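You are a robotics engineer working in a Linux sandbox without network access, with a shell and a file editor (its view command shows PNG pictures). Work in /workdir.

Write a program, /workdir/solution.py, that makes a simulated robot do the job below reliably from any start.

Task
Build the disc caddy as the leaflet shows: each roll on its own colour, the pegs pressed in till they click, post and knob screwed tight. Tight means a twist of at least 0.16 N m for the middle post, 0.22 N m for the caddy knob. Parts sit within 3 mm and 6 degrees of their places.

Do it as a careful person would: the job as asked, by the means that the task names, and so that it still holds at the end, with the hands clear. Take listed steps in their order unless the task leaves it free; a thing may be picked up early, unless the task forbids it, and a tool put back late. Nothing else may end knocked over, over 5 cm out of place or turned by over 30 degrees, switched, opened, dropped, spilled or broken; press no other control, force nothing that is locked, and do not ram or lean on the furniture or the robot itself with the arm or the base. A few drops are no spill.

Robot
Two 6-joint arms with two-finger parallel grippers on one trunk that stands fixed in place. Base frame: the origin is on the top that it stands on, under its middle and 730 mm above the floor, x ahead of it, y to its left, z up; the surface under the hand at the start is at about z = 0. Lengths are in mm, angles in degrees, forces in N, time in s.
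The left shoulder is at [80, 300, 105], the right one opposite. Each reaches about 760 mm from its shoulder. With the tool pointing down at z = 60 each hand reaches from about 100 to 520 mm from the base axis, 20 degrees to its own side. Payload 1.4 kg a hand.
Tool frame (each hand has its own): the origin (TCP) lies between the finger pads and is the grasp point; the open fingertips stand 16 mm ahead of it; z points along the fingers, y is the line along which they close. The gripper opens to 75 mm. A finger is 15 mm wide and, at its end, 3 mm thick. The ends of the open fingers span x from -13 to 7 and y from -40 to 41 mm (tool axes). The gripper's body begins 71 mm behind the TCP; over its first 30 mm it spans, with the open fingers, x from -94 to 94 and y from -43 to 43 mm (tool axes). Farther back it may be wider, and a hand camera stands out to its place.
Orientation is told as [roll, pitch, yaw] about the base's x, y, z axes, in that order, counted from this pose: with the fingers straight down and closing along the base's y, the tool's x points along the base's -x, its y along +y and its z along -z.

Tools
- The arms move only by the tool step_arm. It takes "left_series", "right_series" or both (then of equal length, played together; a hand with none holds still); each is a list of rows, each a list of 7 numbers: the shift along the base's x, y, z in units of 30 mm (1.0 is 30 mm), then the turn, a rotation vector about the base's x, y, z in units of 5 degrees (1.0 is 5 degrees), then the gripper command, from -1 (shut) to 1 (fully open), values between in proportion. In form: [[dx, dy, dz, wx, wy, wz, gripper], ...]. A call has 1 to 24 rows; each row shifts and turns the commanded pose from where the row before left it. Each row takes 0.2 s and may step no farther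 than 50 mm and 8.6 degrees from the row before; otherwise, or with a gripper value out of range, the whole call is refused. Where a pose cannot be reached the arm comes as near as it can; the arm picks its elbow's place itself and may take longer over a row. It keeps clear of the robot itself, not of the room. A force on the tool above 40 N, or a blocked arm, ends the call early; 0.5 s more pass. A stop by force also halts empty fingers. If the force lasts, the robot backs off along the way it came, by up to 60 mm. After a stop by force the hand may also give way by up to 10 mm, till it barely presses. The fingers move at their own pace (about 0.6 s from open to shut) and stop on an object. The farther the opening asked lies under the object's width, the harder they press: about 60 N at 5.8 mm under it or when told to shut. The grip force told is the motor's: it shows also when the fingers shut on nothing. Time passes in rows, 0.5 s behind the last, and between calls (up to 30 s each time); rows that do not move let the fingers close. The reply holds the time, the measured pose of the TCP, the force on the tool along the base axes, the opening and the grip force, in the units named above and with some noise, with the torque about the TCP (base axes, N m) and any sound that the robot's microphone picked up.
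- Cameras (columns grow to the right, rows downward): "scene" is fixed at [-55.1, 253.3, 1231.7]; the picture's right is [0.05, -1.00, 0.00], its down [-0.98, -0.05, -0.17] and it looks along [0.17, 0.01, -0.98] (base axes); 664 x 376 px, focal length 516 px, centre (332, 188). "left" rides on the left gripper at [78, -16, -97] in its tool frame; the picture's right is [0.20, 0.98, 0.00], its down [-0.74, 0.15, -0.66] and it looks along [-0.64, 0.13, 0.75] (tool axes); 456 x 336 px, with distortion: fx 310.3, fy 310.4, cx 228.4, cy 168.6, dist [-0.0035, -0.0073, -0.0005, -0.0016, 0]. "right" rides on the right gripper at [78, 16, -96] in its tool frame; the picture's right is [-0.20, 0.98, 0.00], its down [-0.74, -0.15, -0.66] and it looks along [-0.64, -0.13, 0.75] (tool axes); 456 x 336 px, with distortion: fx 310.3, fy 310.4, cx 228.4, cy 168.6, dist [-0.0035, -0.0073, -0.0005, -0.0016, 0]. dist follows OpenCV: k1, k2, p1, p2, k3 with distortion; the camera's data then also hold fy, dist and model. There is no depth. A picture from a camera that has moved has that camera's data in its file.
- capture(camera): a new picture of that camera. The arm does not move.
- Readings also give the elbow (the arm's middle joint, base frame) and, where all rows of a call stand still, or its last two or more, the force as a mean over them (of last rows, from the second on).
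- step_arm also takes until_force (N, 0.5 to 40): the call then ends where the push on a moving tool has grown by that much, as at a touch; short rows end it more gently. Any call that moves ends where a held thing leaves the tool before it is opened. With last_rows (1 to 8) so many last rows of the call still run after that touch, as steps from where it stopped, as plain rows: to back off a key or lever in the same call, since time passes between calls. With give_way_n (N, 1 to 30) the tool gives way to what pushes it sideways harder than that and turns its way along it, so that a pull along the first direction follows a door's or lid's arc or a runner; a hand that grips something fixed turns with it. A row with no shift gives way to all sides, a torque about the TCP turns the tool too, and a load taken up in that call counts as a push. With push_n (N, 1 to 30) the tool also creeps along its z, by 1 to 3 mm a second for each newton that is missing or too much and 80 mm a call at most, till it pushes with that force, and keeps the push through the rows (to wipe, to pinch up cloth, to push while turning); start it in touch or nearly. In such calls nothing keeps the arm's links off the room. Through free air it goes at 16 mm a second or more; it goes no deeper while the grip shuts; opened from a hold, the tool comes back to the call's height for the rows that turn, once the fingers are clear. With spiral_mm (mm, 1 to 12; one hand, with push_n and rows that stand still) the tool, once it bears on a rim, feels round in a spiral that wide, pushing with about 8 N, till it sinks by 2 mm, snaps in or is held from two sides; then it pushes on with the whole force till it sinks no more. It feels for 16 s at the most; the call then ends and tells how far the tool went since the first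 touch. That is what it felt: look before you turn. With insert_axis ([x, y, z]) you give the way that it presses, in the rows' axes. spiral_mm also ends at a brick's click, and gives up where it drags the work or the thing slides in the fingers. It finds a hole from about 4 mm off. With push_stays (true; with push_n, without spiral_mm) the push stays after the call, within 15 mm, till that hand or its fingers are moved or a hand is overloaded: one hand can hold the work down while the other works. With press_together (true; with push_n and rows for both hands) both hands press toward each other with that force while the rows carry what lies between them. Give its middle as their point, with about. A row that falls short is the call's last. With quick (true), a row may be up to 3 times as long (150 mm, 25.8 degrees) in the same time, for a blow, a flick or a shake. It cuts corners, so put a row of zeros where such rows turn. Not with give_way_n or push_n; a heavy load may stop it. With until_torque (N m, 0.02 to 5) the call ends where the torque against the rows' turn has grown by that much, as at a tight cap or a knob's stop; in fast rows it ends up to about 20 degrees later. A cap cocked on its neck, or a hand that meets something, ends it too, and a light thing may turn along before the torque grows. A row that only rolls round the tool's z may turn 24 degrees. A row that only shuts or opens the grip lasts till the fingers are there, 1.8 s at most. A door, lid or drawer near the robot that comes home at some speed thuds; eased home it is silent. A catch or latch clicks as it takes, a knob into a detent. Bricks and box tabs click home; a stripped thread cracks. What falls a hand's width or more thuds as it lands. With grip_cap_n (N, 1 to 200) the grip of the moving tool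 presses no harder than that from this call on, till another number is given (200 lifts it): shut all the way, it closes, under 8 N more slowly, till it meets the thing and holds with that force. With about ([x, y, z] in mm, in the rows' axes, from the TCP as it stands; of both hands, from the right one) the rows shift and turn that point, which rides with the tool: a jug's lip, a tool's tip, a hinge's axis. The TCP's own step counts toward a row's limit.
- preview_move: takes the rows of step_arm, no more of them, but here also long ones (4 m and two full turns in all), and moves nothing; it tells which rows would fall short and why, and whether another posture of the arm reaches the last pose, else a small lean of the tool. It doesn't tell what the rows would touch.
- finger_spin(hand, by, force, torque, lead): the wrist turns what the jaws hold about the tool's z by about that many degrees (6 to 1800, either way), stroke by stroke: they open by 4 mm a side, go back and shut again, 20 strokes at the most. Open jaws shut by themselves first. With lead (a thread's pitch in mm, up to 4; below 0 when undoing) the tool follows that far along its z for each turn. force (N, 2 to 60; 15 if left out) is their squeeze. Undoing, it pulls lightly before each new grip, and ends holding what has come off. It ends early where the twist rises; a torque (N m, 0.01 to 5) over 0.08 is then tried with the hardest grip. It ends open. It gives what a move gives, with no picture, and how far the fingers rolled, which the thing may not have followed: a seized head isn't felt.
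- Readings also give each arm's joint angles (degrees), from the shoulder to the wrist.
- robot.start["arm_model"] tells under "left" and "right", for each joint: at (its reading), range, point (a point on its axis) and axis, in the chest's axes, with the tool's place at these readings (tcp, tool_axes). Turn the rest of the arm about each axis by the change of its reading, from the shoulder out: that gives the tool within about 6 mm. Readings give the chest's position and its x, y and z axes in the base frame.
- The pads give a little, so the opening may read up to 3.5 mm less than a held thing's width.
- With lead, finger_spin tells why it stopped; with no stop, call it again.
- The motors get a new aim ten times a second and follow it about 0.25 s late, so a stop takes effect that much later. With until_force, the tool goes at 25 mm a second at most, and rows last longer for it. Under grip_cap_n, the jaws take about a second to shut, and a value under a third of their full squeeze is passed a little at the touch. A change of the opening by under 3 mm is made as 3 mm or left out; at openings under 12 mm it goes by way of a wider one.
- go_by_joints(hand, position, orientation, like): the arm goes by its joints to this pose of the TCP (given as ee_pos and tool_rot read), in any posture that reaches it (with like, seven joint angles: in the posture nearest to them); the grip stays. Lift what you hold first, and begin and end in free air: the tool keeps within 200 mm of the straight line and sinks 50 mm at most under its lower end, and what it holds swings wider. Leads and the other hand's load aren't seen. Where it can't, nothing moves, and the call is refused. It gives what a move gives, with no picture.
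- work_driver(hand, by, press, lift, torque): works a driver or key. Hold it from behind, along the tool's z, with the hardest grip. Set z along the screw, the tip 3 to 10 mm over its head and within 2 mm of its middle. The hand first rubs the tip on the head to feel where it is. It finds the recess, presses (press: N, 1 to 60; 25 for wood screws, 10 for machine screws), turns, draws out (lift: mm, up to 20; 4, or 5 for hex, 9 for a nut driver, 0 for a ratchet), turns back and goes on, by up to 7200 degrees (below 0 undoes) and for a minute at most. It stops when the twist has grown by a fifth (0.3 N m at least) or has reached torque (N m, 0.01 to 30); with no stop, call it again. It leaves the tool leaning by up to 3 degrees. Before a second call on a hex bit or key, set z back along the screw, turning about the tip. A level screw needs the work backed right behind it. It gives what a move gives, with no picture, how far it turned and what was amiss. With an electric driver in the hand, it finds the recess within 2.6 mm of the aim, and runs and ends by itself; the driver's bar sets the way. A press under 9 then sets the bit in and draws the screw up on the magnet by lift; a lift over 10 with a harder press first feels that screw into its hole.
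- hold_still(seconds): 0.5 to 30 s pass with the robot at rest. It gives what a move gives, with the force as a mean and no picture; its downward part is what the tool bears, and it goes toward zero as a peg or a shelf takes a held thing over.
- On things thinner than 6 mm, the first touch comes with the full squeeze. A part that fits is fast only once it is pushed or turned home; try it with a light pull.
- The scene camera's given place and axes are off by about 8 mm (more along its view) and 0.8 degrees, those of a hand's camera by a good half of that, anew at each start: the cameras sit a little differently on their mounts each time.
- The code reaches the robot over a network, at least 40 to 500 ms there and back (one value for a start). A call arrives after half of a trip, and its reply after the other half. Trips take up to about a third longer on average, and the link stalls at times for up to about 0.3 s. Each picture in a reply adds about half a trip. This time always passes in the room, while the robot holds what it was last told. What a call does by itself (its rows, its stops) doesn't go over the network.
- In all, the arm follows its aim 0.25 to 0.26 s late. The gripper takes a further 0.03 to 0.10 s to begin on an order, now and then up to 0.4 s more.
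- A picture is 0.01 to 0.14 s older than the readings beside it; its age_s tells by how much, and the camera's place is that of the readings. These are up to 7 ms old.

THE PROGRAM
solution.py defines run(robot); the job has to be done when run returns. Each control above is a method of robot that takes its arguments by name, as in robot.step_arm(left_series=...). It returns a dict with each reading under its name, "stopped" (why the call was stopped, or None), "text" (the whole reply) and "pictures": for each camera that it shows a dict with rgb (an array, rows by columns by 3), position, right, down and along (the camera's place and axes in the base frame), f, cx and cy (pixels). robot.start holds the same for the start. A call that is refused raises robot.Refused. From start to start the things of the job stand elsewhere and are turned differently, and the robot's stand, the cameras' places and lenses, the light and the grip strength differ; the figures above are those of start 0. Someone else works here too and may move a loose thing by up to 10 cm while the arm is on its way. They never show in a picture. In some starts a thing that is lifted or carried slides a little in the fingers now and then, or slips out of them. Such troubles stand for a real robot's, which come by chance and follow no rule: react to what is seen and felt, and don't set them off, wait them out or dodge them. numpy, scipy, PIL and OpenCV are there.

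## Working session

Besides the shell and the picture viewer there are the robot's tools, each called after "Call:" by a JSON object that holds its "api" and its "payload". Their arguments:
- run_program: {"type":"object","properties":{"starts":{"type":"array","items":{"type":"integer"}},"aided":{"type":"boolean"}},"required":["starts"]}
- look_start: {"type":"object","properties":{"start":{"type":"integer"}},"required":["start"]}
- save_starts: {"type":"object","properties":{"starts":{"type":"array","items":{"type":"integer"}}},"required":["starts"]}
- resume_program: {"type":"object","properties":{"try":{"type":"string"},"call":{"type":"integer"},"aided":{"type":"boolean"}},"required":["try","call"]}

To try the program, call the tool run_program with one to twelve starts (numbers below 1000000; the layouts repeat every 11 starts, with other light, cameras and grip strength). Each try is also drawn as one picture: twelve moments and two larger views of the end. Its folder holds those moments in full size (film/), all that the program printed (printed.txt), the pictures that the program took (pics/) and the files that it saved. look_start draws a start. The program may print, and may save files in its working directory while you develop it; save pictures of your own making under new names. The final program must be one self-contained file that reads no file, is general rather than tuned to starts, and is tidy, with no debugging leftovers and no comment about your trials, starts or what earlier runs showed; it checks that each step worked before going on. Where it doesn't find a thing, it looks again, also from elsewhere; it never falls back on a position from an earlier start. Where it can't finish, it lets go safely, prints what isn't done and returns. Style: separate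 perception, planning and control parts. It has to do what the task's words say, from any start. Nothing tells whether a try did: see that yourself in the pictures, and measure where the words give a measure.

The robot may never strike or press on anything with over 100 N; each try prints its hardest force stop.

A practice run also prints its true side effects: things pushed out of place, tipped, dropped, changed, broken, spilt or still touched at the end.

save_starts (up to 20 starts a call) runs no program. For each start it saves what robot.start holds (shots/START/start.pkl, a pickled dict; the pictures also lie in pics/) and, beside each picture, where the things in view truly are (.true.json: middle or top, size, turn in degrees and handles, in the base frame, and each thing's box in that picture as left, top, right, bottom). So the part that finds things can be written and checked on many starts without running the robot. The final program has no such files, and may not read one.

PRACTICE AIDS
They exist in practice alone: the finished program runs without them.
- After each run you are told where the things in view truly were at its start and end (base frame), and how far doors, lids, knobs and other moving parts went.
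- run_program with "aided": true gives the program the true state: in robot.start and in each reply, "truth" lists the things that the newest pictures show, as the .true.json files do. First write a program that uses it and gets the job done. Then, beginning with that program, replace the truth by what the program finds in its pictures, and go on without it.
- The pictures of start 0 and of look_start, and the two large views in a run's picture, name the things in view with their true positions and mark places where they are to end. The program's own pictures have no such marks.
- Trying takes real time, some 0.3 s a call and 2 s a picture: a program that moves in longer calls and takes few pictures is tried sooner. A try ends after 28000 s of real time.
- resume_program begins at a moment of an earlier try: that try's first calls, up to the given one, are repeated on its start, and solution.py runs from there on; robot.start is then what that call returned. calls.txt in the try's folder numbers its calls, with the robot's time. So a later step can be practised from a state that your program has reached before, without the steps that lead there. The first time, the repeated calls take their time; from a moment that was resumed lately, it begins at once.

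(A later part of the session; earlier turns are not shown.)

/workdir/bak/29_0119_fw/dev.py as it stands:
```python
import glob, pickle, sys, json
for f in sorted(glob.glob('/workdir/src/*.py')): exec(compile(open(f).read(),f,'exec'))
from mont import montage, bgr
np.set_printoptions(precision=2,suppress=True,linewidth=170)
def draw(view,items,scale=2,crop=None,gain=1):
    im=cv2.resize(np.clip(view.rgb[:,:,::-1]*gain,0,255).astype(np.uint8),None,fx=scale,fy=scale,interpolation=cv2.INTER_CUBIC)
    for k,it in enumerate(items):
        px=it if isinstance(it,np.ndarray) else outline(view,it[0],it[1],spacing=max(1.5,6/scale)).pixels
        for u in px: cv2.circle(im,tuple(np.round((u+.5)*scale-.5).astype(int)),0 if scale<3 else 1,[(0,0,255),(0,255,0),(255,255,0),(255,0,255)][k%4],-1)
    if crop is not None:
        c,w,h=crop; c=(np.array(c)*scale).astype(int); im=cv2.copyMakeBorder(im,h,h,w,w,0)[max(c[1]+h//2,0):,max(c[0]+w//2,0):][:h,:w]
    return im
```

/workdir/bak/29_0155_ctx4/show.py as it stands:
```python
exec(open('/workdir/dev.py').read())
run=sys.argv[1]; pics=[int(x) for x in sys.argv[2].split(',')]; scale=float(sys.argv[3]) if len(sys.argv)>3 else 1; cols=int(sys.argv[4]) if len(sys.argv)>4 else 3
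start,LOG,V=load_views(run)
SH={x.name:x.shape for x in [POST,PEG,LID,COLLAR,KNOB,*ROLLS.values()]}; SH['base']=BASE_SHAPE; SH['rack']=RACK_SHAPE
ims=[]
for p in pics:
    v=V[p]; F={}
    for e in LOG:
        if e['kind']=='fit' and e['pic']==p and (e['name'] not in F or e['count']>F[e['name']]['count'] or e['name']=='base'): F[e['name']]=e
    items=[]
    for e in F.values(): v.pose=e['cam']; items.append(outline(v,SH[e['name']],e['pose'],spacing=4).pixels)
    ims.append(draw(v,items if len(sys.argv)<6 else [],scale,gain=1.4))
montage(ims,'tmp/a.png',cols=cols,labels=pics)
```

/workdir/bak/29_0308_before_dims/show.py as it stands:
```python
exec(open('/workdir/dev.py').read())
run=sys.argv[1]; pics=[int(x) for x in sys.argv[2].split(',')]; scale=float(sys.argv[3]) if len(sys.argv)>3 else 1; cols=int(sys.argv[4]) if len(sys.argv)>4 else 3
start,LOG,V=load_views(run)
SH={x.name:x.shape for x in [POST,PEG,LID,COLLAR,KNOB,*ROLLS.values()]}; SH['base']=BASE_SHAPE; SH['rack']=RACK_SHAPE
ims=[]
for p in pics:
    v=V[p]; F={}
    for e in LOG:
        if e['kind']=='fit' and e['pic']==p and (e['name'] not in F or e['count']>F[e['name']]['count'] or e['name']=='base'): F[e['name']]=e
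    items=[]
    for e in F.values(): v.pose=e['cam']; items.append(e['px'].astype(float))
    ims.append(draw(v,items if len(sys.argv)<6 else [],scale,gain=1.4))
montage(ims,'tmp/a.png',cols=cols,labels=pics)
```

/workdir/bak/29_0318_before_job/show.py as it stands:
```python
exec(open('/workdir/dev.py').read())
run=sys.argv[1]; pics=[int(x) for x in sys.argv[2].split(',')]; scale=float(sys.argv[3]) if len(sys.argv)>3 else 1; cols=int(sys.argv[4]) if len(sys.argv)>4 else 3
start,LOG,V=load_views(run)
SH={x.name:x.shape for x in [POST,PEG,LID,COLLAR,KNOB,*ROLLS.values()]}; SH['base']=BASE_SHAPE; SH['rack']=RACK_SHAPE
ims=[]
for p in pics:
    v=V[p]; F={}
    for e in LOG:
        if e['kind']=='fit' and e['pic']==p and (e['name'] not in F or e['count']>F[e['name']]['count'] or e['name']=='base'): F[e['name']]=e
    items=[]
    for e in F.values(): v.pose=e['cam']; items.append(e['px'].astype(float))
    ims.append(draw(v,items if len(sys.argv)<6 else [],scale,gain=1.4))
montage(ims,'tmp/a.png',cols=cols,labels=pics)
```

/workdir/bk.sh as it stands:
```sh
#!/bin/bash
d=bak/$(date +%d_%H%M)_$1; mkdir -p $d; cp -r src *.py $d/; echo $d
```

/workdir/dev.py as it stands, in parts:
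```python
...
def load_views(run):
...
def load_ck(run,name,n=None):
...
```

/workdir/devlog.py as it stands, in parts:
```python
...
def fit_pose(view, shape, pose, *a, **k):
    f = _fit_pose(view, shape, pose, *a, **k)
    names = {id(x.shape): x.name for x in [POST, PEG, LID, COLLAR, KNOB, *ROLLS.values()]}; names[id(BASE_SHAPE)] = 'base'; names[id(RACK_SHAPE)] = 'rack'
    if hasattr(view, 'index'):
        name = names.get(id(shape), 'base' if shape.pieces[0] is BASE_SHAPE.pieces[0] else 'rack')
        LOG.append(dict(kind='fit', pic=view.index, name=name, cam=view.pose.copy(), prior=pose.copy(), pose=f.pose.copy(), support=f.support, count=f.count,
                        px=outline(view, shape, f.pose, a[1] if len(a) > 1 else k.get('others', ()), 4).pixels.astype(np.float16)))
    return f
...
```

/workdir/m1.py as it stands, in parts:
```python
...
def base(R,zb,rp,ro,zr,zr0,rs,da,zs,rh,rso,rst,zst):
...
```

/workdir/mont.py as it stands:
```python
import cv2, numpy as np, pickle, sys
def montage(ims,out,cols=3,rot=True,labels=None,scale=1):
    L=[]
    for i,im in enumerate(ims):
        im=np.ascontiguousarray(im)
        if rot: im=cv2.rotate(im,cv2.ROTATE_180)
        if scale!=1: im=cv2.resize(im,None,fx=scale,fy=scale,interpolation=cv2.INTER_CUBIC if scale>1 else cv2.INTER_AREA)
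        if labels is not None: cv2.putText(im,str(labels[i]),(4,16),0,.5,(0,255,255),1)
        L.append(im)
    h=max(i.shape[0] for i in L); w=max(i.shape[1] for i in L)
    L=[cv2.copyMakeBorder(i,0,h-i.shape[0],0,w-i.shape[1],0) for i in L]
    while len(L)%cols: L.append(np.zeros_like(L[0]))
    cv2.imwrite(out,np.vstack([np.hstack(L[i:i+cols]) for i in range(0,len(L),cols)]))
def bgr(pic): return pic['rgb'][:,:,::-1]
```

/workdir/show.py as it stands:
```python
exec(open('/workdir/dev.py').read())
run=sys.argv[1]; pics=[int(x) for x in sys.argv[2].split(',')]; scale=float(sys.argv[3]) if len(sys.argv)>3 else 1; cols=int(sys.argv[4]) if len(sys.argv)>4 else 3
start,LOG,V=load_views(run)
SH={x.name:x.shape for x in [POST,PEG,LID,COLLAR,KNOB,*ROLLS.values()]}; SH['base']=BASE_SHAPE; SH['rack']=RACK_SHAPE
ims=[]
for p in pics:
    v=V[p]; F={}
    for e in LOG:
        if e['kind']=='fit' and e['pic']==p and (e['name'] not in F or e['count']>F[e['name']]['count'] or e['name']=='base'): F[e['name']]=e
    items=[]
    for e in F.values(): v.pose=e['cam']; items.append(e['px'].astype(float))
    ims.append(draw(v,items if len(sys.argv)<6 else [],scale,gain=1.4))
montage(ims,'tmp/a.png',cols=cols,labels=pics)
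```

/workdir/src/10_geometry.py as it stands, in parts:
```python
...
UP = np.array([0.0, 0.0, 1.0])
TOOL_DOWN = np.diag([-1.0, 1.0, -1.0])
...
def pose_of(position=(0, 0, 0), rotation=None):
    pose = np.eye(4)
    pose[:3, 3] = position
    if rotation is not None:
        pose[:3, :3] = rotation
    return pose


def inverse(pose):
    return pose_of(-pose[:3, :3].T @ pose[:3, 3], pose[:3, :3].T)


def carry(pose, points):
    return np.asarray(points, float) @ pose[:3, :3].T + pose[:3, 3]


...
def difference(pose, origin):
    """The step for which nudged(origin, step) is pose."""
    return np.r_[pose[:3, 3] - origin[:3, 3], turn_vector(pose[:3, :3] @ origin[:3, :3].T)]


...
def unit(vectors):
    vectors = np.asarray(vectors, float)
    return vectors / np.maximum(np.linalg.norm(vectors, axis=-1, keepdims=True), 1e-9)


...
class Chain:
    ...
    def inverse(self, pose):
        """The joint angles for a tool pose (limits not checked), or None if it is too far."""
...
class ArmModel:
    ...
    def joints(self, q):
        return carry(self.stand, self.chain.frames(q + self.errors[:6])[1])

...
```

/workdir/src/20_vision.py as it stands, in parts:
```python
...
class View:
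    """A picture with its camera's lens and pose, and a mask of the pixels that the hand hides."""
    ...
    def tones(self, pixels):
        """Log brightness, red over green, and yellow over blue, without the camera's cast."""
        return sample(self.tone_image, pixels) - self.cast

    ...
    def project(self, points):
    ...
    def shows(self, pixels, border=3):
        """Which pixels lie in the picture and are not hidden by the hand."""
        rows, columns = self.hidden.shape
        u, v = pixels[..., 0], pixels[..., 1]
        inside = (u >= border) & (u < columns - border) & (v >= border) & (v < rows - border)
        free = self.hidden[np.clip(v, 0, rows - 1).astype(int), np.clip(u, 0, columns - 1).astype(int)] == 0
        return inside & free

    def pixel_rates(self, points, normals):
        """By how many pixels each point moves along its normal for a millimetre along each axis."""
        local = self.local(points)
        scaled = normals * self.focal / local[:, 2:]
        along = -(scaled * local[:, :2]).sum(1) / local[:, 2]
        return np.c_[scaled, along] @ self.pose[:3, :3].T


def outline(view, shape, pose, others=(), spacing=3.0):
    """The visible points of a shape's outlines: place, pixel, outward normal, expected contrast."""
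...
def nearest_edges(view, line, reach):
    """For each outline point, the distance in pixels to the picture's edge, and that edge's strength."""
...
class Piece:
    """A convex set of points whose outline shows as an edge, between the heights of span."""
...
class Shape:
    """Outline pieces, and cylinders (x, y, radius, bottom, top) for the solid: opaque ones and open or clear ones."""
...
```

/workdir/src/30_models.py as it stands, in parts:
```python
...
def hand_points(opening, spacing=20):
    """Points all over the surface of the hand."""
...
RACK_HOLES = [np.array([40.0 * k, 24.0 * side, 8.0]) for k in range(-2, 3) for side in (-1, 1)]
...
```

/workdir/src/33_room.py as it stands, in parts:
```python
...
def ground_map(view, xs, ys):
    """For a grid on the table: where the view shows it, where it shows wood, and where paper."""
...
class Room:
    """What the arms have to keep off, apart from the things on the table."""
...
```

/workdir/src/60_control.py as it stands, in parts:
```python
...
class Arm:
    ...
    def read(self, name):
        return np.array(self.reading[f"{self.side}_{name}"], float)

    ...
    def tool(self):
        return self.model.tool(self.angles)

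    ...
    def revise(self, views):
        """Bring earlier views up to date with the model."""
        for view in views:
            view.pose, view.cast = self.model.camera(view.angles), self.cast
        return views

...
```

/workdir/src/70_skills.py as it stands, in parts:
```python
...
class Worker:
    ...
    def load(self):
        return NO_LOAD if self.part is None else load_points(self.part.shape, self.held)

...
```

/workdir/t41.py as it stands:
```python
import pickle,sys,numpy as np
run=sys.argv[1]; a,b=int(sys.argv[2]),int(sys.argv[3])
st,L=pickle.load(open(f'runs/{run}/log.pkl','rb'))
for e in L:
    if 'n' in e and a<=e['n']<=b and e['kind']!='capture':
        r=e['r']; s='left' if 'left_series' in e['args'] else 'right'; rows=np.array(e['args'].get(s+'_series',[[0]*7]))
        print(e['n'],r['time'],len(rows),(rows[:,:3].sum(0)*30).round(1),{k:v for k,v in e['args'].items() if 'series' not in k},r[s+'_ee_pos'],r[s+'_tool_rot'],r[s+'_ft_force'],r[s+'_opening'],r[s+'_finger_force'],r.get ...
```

View /workdir/runs/030_start3/film.png

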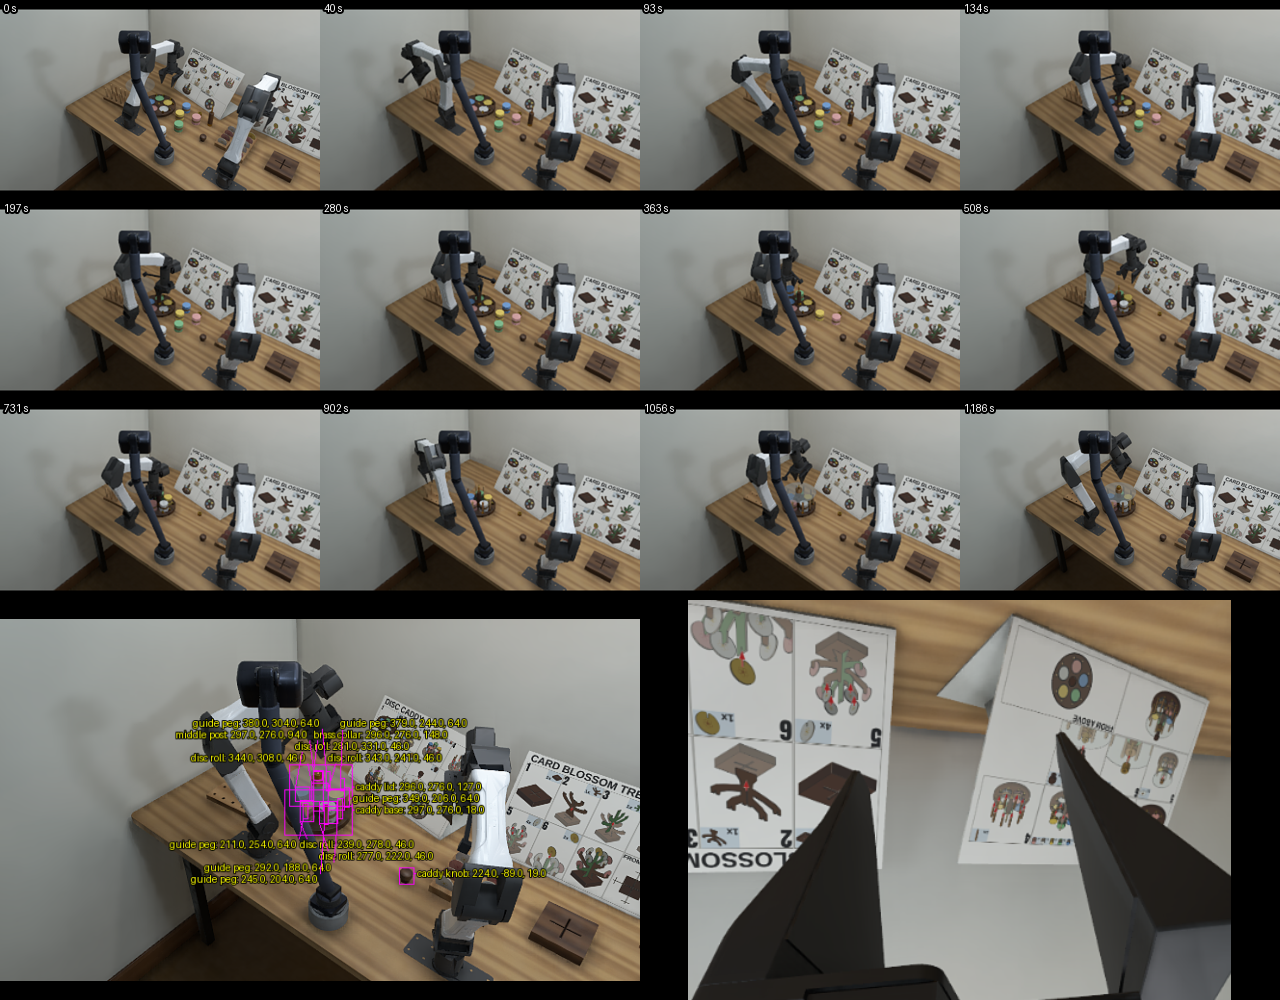

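```bash
cd /workdir; awk -F'[][ ]' '$2>=407 && $2<=432' runs/030_start4/notes.txt | grep -v settle| cut -c1-150; echo; awk -F'[][ ]' '$2>=418 && $2<=458' runs/030_start6/notes.txt | grep -v settle| cut -c1-150; echo;  awk -F'[][ ]' '$2>=501 && $2<=522' runs/030_start6/notes.txt | grep -v settle| cut -c1-150; grep "seated.*roll" runs/030_start1/notes.txt | cut -c1-100;  python show.py 030_start6 93,94,95,99,113,114 1.2 3; cp tmp/a.png tmp/b.png; python show.py 030_start4 86,87 1.2 3
```

```text
[407 p85 t721] CHECKPOINT 11 call 407
[407 p85 t721] grip merits peg [32.86 32.53 33.73 34.39]
[407 p85 t721] ===== peg
[407 p85 t721] grip merits peg [32.86 32.53 33.73 34.39]
[411 p86 t731] rack [ 0.93  1.4   2.77  0.7   0.2  -0.1 ] 0.75 197
[414 p87 t735] locate peg [-2.18 -4.34 -0.08] 0.44 26 0.51
[414 p87 t735] TROUBLE the peg is not where it was
[423 p90 t749] rack [143.75 513.75   0.  ] 66.0 0.3769379258155823
[423 p90 t749] grip merits peg [32.86 32.53 33.73 34.39]
[426 p91 t755] rack [-0.6   3.25  2.15  0.66  0.19  1.26] 0.75 211
[429 p92 t758] locate peg [ 0.29 -2.08 -0.2 ] 0.52 30 0.49
[431 p93 t761] locate peg [ 0.35 -1.07 -0.57] 0.53 42 0.54
[431 p93 t761] grasp miss 1.2495948003936825 [ 0.47 -0.04  0.13]
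[432 p93 t762] opening 10.6 56.0 held [-1.97 -0.3  70.95]

[418 p91 t751] CHECKPOINT 12 call 418
[418 p91 t751] grip merits peg [33.56 31.27 34.29 35.07]
[418 p91 t751] ===== peg
[418 p91 t751] grip merits peg [33.56 31.27 34.29 35.07]
[422 p92 t760] rack [ 0.27 -1.08  2.13  0.5   0.09 -0.02] 0.85 224
[425 p93 t764] locate peg [ 1.06 -2.18  0.17] 0.75 45 0.35
[427 p94 t766] locate peg [ 1.26 -2.45 -0.28] 0.64 51 0.41
[427 p94 t766] grasp miss 3.4972866339463313 [-0.19  0.04  0.06]
[430 p95 t768] locate peg [ 0.12 -0.4  -0.39] 0.44 35 0.4
[430 p95 t768] TROUBLE the peg is not where it was
[441 p98 t782] rack [161.25 593.75   0.  ] 116.00000000000001 0.3928006887435913
[441 p98 t782] grip merits peg [33.56 31.27 34.29 35.07]
[444 p99 t787] rack [-2.73  6.46 -0.34 -0.12  0.02  3.81] 0.4 108
[444 p99 t787] TROUBLE the rack is not where it was
[451 p102 t796] rack [141.25 588.75   0.  ] 104.0 0.3844071626663208
[451 p102 t796] grip merits peg [33.56 31.27 34.29 35.07]
[454 p103 t803] rack [-0.3  -1.98  1.94  0.44  0.17 -0.31] 0.85 227
[457 p104 t806] locate peg [-0.87 -1.34  0.05] 0.82 49 0.48

[501 p112 t873] CHECKPOINT 14 call 501
[501 p112 t873] grip merits peg [32.87 31.9  32.   32.25]
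[501 p112 t873] ===== peg
[501 p112 t873] grip merits peg [32.87 31.9  32.   32.25]
[505 p113 t883] rack [ 0.72  0.43  1.13  0.45  0.39 -0.06] 0.84 157
[508 p114 t886] locate peg [ 0.69 -2.39  0.81] 0.66 41 0.46
[509 p114 t888]   ! step_arm ['the left forearm leant on something, up to 13 N', 'stopped in row 3 (left hand): the arm was blocked; the commanded pos
[509 p114 t888] TROUBLE stopped on the way down: stopped in row 3 (left hand): the arm was blocked; the commanded pose is now the measured one
[510 p114 t890] grip merits peg [32.87 31.9  32.   32.25]
[513 p115 t894] rack [ 0.25 -0.33  1.54  0.37  0.29  0.04] 0.81 147
[516 p116 t898] locate peg [ 0.23 -2.02  0.83] 0.74 46 0.5
[517 p116 t901]   ! step_arm ['the left forearm leant on something, up to 10 N']
[518 p117 t901] locate peg [ 0.95 -0.1   1.37] 0.82 64 0.52
[518 p117 t901] grasp miss 5.372073292916126 [-0.54  0.25 -0.02]
[519 p117 t902]   ! step_arm ['the left forearm leant on something, up to 6 N']
[520 p117 t902]   ! step_arm ['the left forearm leant on something, up to 4 N']
[521 p117 t903]   ! step_arm ['the left forearm leant on something, up to 6 N']
[522 p118 t903] locate peg [-0.62 -0.36  1.36] 0.82 65 0.58
[522 p118 t903] grasp miss 3.8352928312597414 [ 1.03 -0.03 -0.01]
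[176 p36 t343] seated green roll [-0.9  -0.05  0.52  0.23  0.25  0.  ] 0.85 254
[207 p43 t394] seated blue roll [-0.15 -0.63  1.65 -0.11  0.42 -0.  ] 0.89 297
[239 p49 t447] seated pink roll [-0.7   1.43  0.24 -0.1  -0.05 -0.  ] 0.89 306
[265 p55 t494] seated white roll [-0.8   0.06  0.95  0.52  0.77  0.01] 0.91 269
[292 p61 t533] seated yellow roll [-0.56  0.15  0.11  0.17  0.33 -0.  ] 0.9 266
```

View /workdir/tmp/b.png

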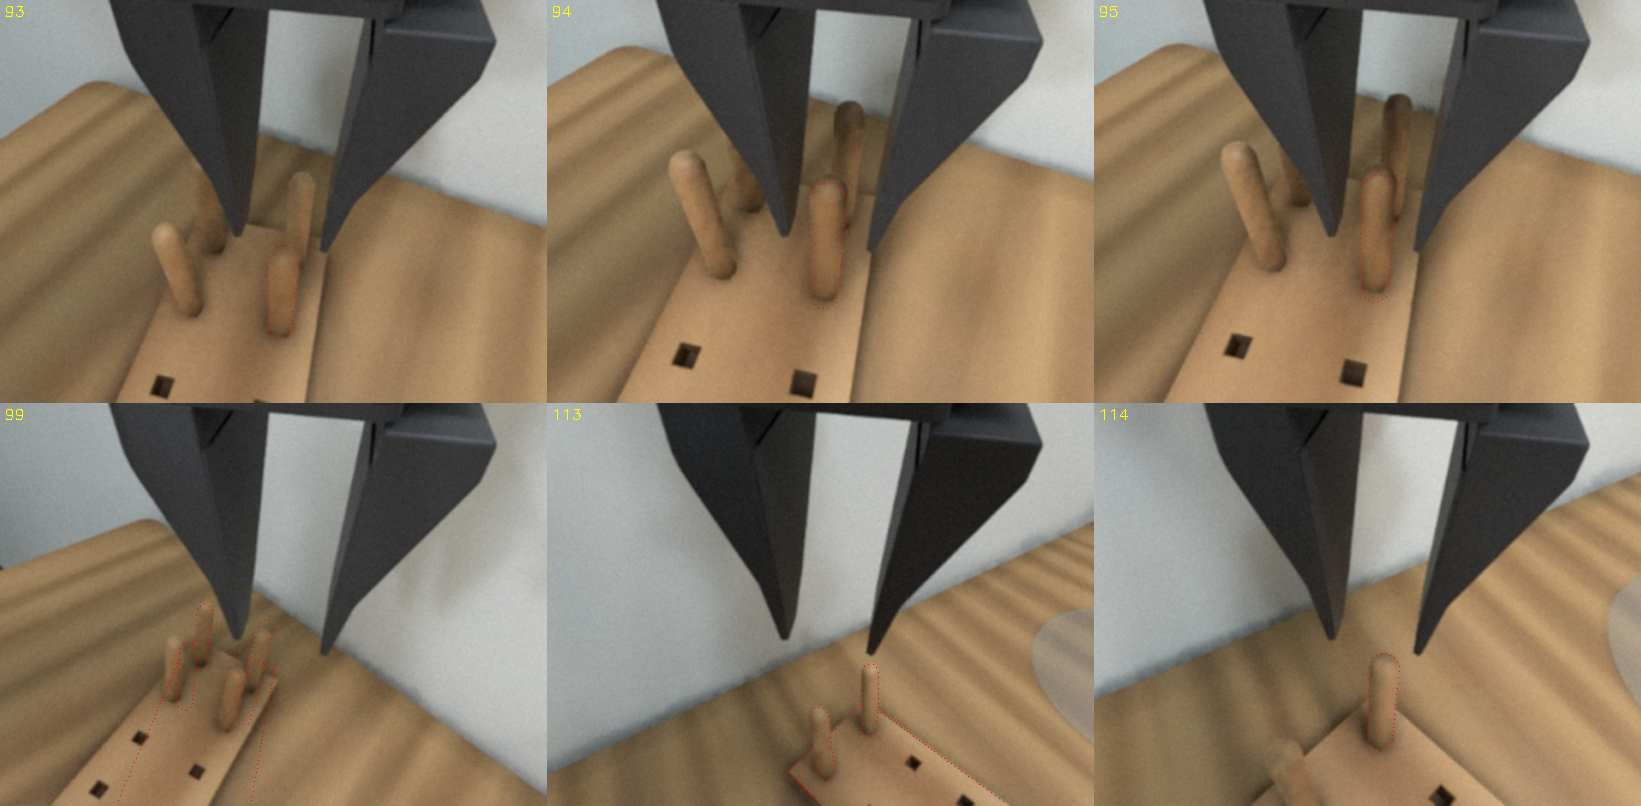

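```bash
cd /workdir; python t41.py 030_start6 506 520 | cut -c1-200; python - <<'EOF'
import pickle
st,L=pickle.load(open('/workdir/runs/030_start6/log.pkl','rb'))
for e in L:
    if e.get('n') in (509,517): print(e['r']['left_joint angles'],e['r']['left_elbow'])
EOF
grep -h "leant" runs/030*/notes.txt | wc -l; grep -l "leant" runs/030*/notes.txt
```

```text
506 884.7 5 [56.1 55.   0.3] {} [141.5, 671.7, 203.0] [9.8, -12.6, 44.1] [-4.0, -5.8, -5.2] 27.5 0.0 None 
507 886.3 5 [ -3.3  -1.3 -88.5] {} [139.2, 671.9, 118.7] [2.0, -0.2, 45.2] [-0.1, 0.7, 1.3] 27.5 0.1 None 
509 888.4 5 [  0.5  -4.3 -39.3] {'until_force': 22.0} [138.3, 666.9, 100.4] [1.2, 1.2, 45.5] [-0.3, -1.4, -1.2] 27.5 0.1 None stopped in row 3 (left hand): the arm was blocked;
510 890.3 6 [ 1.000e-01 -4.000e-01  1.065e+02] {} [138.3, 667.8, 205.3] [9.7, -11.8, 44.4] [0.2, 3.0, 0.8] 27.5 0.0 None 
511 893.7 5 [-50.4 -53.7  -2.7] {} [89.2, 615.9, 203.5] [8.6, -8.3, 44.4] [0.4, 2.1, 1.2] 27.5 0.0 None 
512 894.5 1 [0. 0. 0.] {'grip_cap_n': 200} [89.2, 615.9, 203.5] [8.6, -8.3, 44.4] [1.0, 2.1, 2.0] 27.5 0.0 None 
514 896.4 5 [53.2 56.8 -2.3] {} [140.7, 670.8, 202.5] [9.7, -12.6, 43.9] [-0.7, 3.1, 2.5] 27.5 0.0 None 
515 898.0 5 [ -3.4  -1.3 -87.4] {} [138.1, 669.9, 117.4] [1.9, -0.4, 45.1] [0.9, 1.0, 1.4] 27.5 0.1 None 
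517 900.6 5 [  1.8  -2.6 -38. ] {'until_force': 22.0} [139.1, 668.4, 86.3] [1.1, 0.8, 45.1] [1.2, 2.3, 3.2] 27.5 0.1 None 
519 901.7 1 [ 1.5 -0.7 -5.2] {} [140.4, 666.4, 80.1] [0.9, 1.5, 45.1] [-2.3, -8.2, -0.4] 27.5 0.0 None 
520 902.5 1 [-1.1  1.1  1.1] {} [140.0, 666.3, 80.3] [0.9, 1.5, 45.1] [-0.6, -3.5, -0.2] 27.5 0.0 None 
[-74.1, 32.8, 0.0, 68.0, 79.6, 91.6, -28.5] [104.8, 457.0, 326.9]
[-74.1, 32.8, 0.0, 71.2, 76.2, 91.4, -29.0] [104.9, 457.0, 326.9]
10
runs/030_start6/notes.txt
```

```bash
cd /workdir; cat > t44.py <<'EOF'
exec(open('/workdir/dev.py').read())
job=load_ck('030_start6','14'); m=job.builder.arm.model; R=job.world.room; print(R.left,R.right)
st,L=pickle.load(open('runs/030_start6/log.pkl','rb'))
for e in L:
    if e['kind']=='step_arm' and (e['r']['left_ee_pos'][1]>640 or 'leant' in e['r']['text']):
        r=e['r']; P=pose_of(r['left_ee_pos'],Rotation.from_euler('xyz',r['left_tool_rot'],degrees=True).as_matrix()@TOOL_DOWN); q=m.chain.inverse(P)
        J=m.joints(q); print(e['n'],'leant' in r['text'],'wrist',J[3],'hub',J[4],'handmax',carry(m.tool(q),hand_points(27))[:,1].max().round(),q.round())
for s in range(11):
    st=pickle.load(open(f'shots/{s}/start.pkl','rb')); R=Room(View(st['pictures']['scene'])); print(s,R.left,R.right,end='; ')
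EOF
python t44.py
```

```text
810.0 -2000.0
506 False wrist [159.45 633.52 448.32] hub [165.72 654.54 377.64] handmax 751.0 [-73.  22.  60.  82.  92. -29.]
507 False wrist [172.68 694.68 364.29] hub [173.62 697.98 290.37] handmax 791.0 [-74.  33.  64.  82.  92. -29.]
509 True wrist [173.48 696.68 344.98] hub [173.85 697.97 270.99] handmax 791.0 [-74.  33.  68.  80.  92. -29.]
510 False wrist [158.13 632.44 450.79] hub [164.08 652.59 379.83] handmax 750.0 [-74.  22.  60.  84.  93. -29.]
514 False wrist [158.46 632.77 447.87] hub [164.67 653.76 377.18] handmax 750.0 [-74.  21.  61.  82.  92. -29.]
515 False wrist [170.99 692.27 363.12] hub [171.97 695.74 289.21] handmax 789.0 [-74.  32.  65.  82.  91. -29.]
517 True wrist [173.43 697.13 331.22] hub [173.91 698.81 257.24] handmax 791.0 [-74.  33.  71.  76.  91. -29.]
519 True wrist [176.02 697.96 324.46] hub [176.25 698.75 250.46] handmax 791.0 [-74.  33.  72.  76.  92. -29.]
520 True wrist [175.62 697.86 324.66] hub [175.85 698.64 250.66] handmax 791.0 [-74.  33.  72.  76.  92. -29.]
521 True wrist [174.9  699.26 325.65] hub [174.82 698.98 251.65] handmax 792.0 [-74.  33.  71.  77.  91. -29.]
523 True wrist [174.34 699.54 326.06] hub [174.28 699.33 252.06] handmax 792.0 [-74.  33.  71.  77.  91. -29.]
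524 True wrist [175.47 697.88 324.73] hub [175.77 698.9  250.74] handmax 791.0 [-74.  33.  72.  75.  92. -29.]
526 True wrist [174.43 698.21 324.54] hub [174.71 699.17 250.55] handmax 791.0 [-74.  33.  72.  75.  92. -29.]
527 True wrist [174.71 698.99 333.27] hub [174.57 698.5  259.27] handmax 791.0 [-74.  33.  70.  79.  92. -29.]
528 True wrist [153.08 604.37 483.29] hub [162.19 634.17 416.17] handmax 738.0 [-73.  18.  56.  82.  93. -29.]
543 False wrist [112.28 627.88 446.82] hub [115.38 647.36 375.5 ] handmax 751.0 [-81.  17.  67.  82.  92. -24.]
544 False wrist [118.86 689.83 361.41] hub [119.13 691.62 287.43] handmax 791.0 [-81.  28.  71.  81.  91. -24.]
546 False wrist [121.97 690.01 323.65] hub [122.1  690.79 249.65] handmax 789.0 [-81.  28.  80.  73.  91. -24.]
548 False wrist [121.49 689.32 321.16] hub [121.58 689.93 247.16] handmax 789.0 [-81.  28.  80.  72.  91. -24.]
549 False wrist [122.06 689.13 322.25] hub [122.18 689.88 248.25] handmax 788.0 [-81.  28.  80.  72.  92. -24.]
550 False wrist [120.53 688.92 323.39] hub [120.71 690.09 249.4 ] handmax 789.0 [-81.  28.  80.  72.  92. -24.]
551 False wrist [120.14 688.17 338.41] hub [120.29 689.16 264.42] handmax 788.0 [-81.  28.  77.  76.  92. -24.]
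552 False wrist [110.43 591.93 490.97] hub [115.36 620.47 422.88] handmax 723.0 [-80.  14.  60.  85.  93. -24.]
0 880.0 -2000.0; 1 765.0 -2000.0; 2 810.0 -2000.0; 3 775.0 -2000.0; 4 755.0 -2000.0; 5 755.0 -2000.0; 6 810.0 -2000.0; 7 770.0 -2000.0; 8 650.0 -2000.0; 9 535.0 -2000.0; 10 735.0 -2000.0; 
```

```bash
cd /workdir; ls runs/030_start6/film; python - <<'EOF'
import cv2,glob,numpy as np
f=sorted(glob.glob('/workdir/runs/030_start6/film/*'))
a=[cv2.resize(cv2.imread(x)[20:330,60:460],None,fx=2,fy=2,interpolation=cv2.INTER_CUBIC) for x in (f[0],f[1],f[8],f[9])]
cv2.imwrite('/workdir/tmp/a.png',np.vstack([np.hstack(a[:2]),np.hstack(a[2:])]))
EOF
```

```text
00_0s.png
01_37s.png
02_74s.png
03_152s.png
04_224s.png
05_322s.png
06_454s.png
07_628s.png
08_817s.png
09_1008s.png
10_1179s.png
11_1373s.png
```

```bash
cd /workdir; cat > t45.py <<'EOF'
exec(open('/workdir/dev.py').read())
for s in (0,1,3,4,5,6):
    run=f'030_start{s}'; job=load_ck(run,'1'); arm=job.builder.arm; R=job.world.room
    st,L,V=load_views(run); views=arm.revise([V[k] for k in range(1,19)])
    ds=np.arange(R.left-80,R.left+40,4.0)
    seen,wood,_=sum(ground_map(v,np.arange(-20.,500,8),ds).astype(int) for v in views).sum(1)
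    fr=wood/np.maximum(seen,1); k=np.flatnonzero(fr>.35)[-1]
    print(s,R.left,'edge',ds[k],seen[k],fr[k-3:k+4],job.world.base.position)
    if s==6:
        for p in (113,114,116,99):
            v=arm.revise([V[p]])[0]; seen,wood,_=ground_map(v,np.arange(-20.,500,8),ds).sum(1); fr=wood/np.maximum(seen,1); k=np.flatnonzero(fr>.35)[-1]; print('  ',p,ds[k],seen[k])
EOF
python t45.py
```

```text
0 880.0 edge 888.0 249 [0.89 0.73 0.67 0.4  0.23 0.13 0.05] [285.45 428.26   0.  ]
1 765.0 edge 741.0 168 [0.99 0.96 0.76 0.67 0.32 0.06 0.06] [274.78 272.99   0.  ]
3 775.0 edge 739.0 199 [0.81 0.82 0.77 0.54 0.23 0.08 0.03] [282.37 270.74   0.  ]
4 755.0 edge 739.0 276 [0.85 0.82 0.8  0.6  0.35 0.33 0.26] [299.68 270.02   0.  ]
5 755.0 edge 731.0 173 [0.98 0.88 0.79 0.57 0.15 0.11 0.01] [302.63 252.23   0.  ]
6 810.0 edge 786.0 263 [0.87 0.81 0.57 0.35 0.16 0.07 0.05] [249.9 308.1   0. ]
   113 790.0 57
   114 786.0 35
   116 786.0 34
   99 786.0 38
```

View /workdir/tmp/a.png

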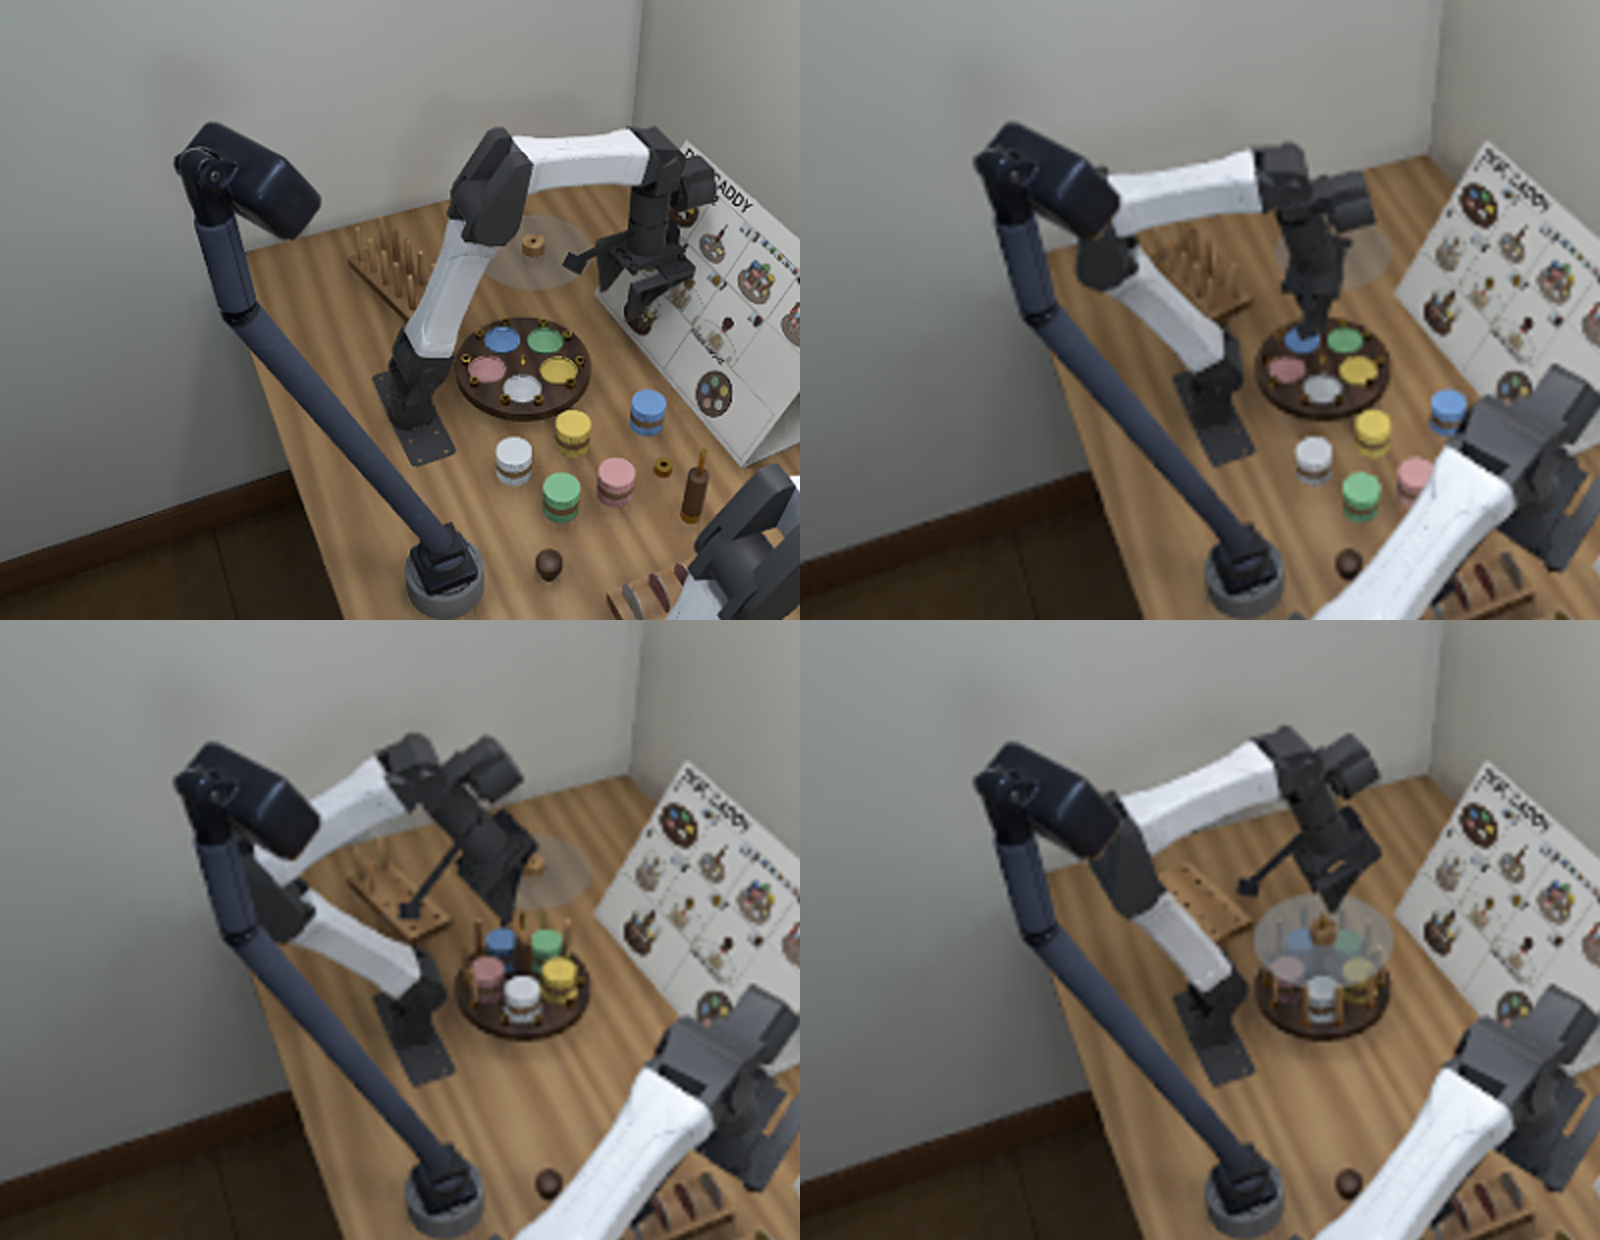

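```bash
cd /workdir; ./bk.sh w6a; cat > t46.py <<'EOF'
exec(open('/workdir/dev.py').read())
def square(c,h,**k): return Piece(np.array([(c[0]+a,c[1]+b,18.) for a in (-h,h) for b in (-h,h)]),**k)
res=[];tones=[];side=[]
for s in (0,3,4,6):
    run=f'030_start{s}'; st,L,V=load_views(run); job=load_ck(run,'6')
    F=[e for e in L if e['kind']=='fit' and e['name']=='rack' and e['support']>.7]
    for e in F[3::2]:
        v=V[e['pic']]; v.cast=job.builder.arm.cast; P=e['pose']
        px=v.project(carry(P,np.array(RACK_HOLES)+10*UP)); t=v.tones(px); ok=v.shows(px)&(t[:,0]<v.tones(v.project(carry(P,np.array(RACK_HOLES)+[11,0,10])))[:,0]-.5)
        if ok.sum()<2: continue
        tones+=list(t[ok]); side+=list(v.tones(v.project(carry(P,np.array(RACK_HOLES)+[11,0,10])))[ok])
        sh=Shape([square(h,5.2,contrast=unit([1,.8,.5])) for h,o in zip(RACK_HOLES,ok) if o])
        f=fit_pose(v,sh,P,[2,2,.3,.1,.1,1]); line=outline(v,sh,f.pose); g,stn=nearest_edges(v,line,3); r=np.linalg.norm(v.pixel_rates(line.points,line.normals)[:,:2],axis=1)
        print(s,e['pic'],ok.sum(),difference(f.pose,P),round(f.support,2),np.median(g/r).round(2))
print(np.median(tones,0),np.std(tones,0),np.median(side,0),np.std(side,0))
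EOF
python t46.py
```

```text
bak/29_0428_w6a
0 77 3 [ 0.07 -0.53 -0.01  0.    0.    0.02] 1.0 -0.66
0 87 3 [-0.   -0.75 -0.01  0.   -0.   -0.05] 1.0 -0.65
0 97 2 [ 0.08 -0.68 -0.02 -0.   -0.    0.17] 1.0 -0.68
0 107 7 [-0.09 -0.75  0.15  0.01 -0.01  0.03] 1.0 -0.64
3 80 3 [ 0.21 -0.86 -0.01  0.    0.   -0.05] 0.94 -0.8
3 92 3 [ 0.11 -1.38 -0.01  0.   -0.    0.08] 0.98 -0.87
3 103 2 [-0.02 -0.45 -0.01 -0.   -0.    0.25] 0.97 -0.9
3 115 3 [ 0.31 -0.3   0.    0.   -0.    0.19] 0.98 -0.84
4 76 3 [-0.19 -0.16 -0.03  0.    0.    0.11] 1.0 -0.95
4 86 3 [-0.29 -0.99 -0.02  0.   -0.   -0.08] 0.98 -0.89
6 77 2 [ 0.03 -0.24 -0.02  0.    0.    0.06] 1.0 -0.85
6 87 3 [ 0.12 -0.81 -0.02  0.    0.    0.05] 1.0 -0.85
6 103 2 [ 0.05 -0.46 -0.02 -0.   -0.    0.04] 1.0 -0.85
6 122 4 [ 0.15 -0.01  0.01  0.01  0.    0.1 ] 0.93 -0.88
[3.48 0.28 0.56] [0.34 0.05 0.08] [4.61 0.24 0.45] [0.09 0.02 0.03]
```

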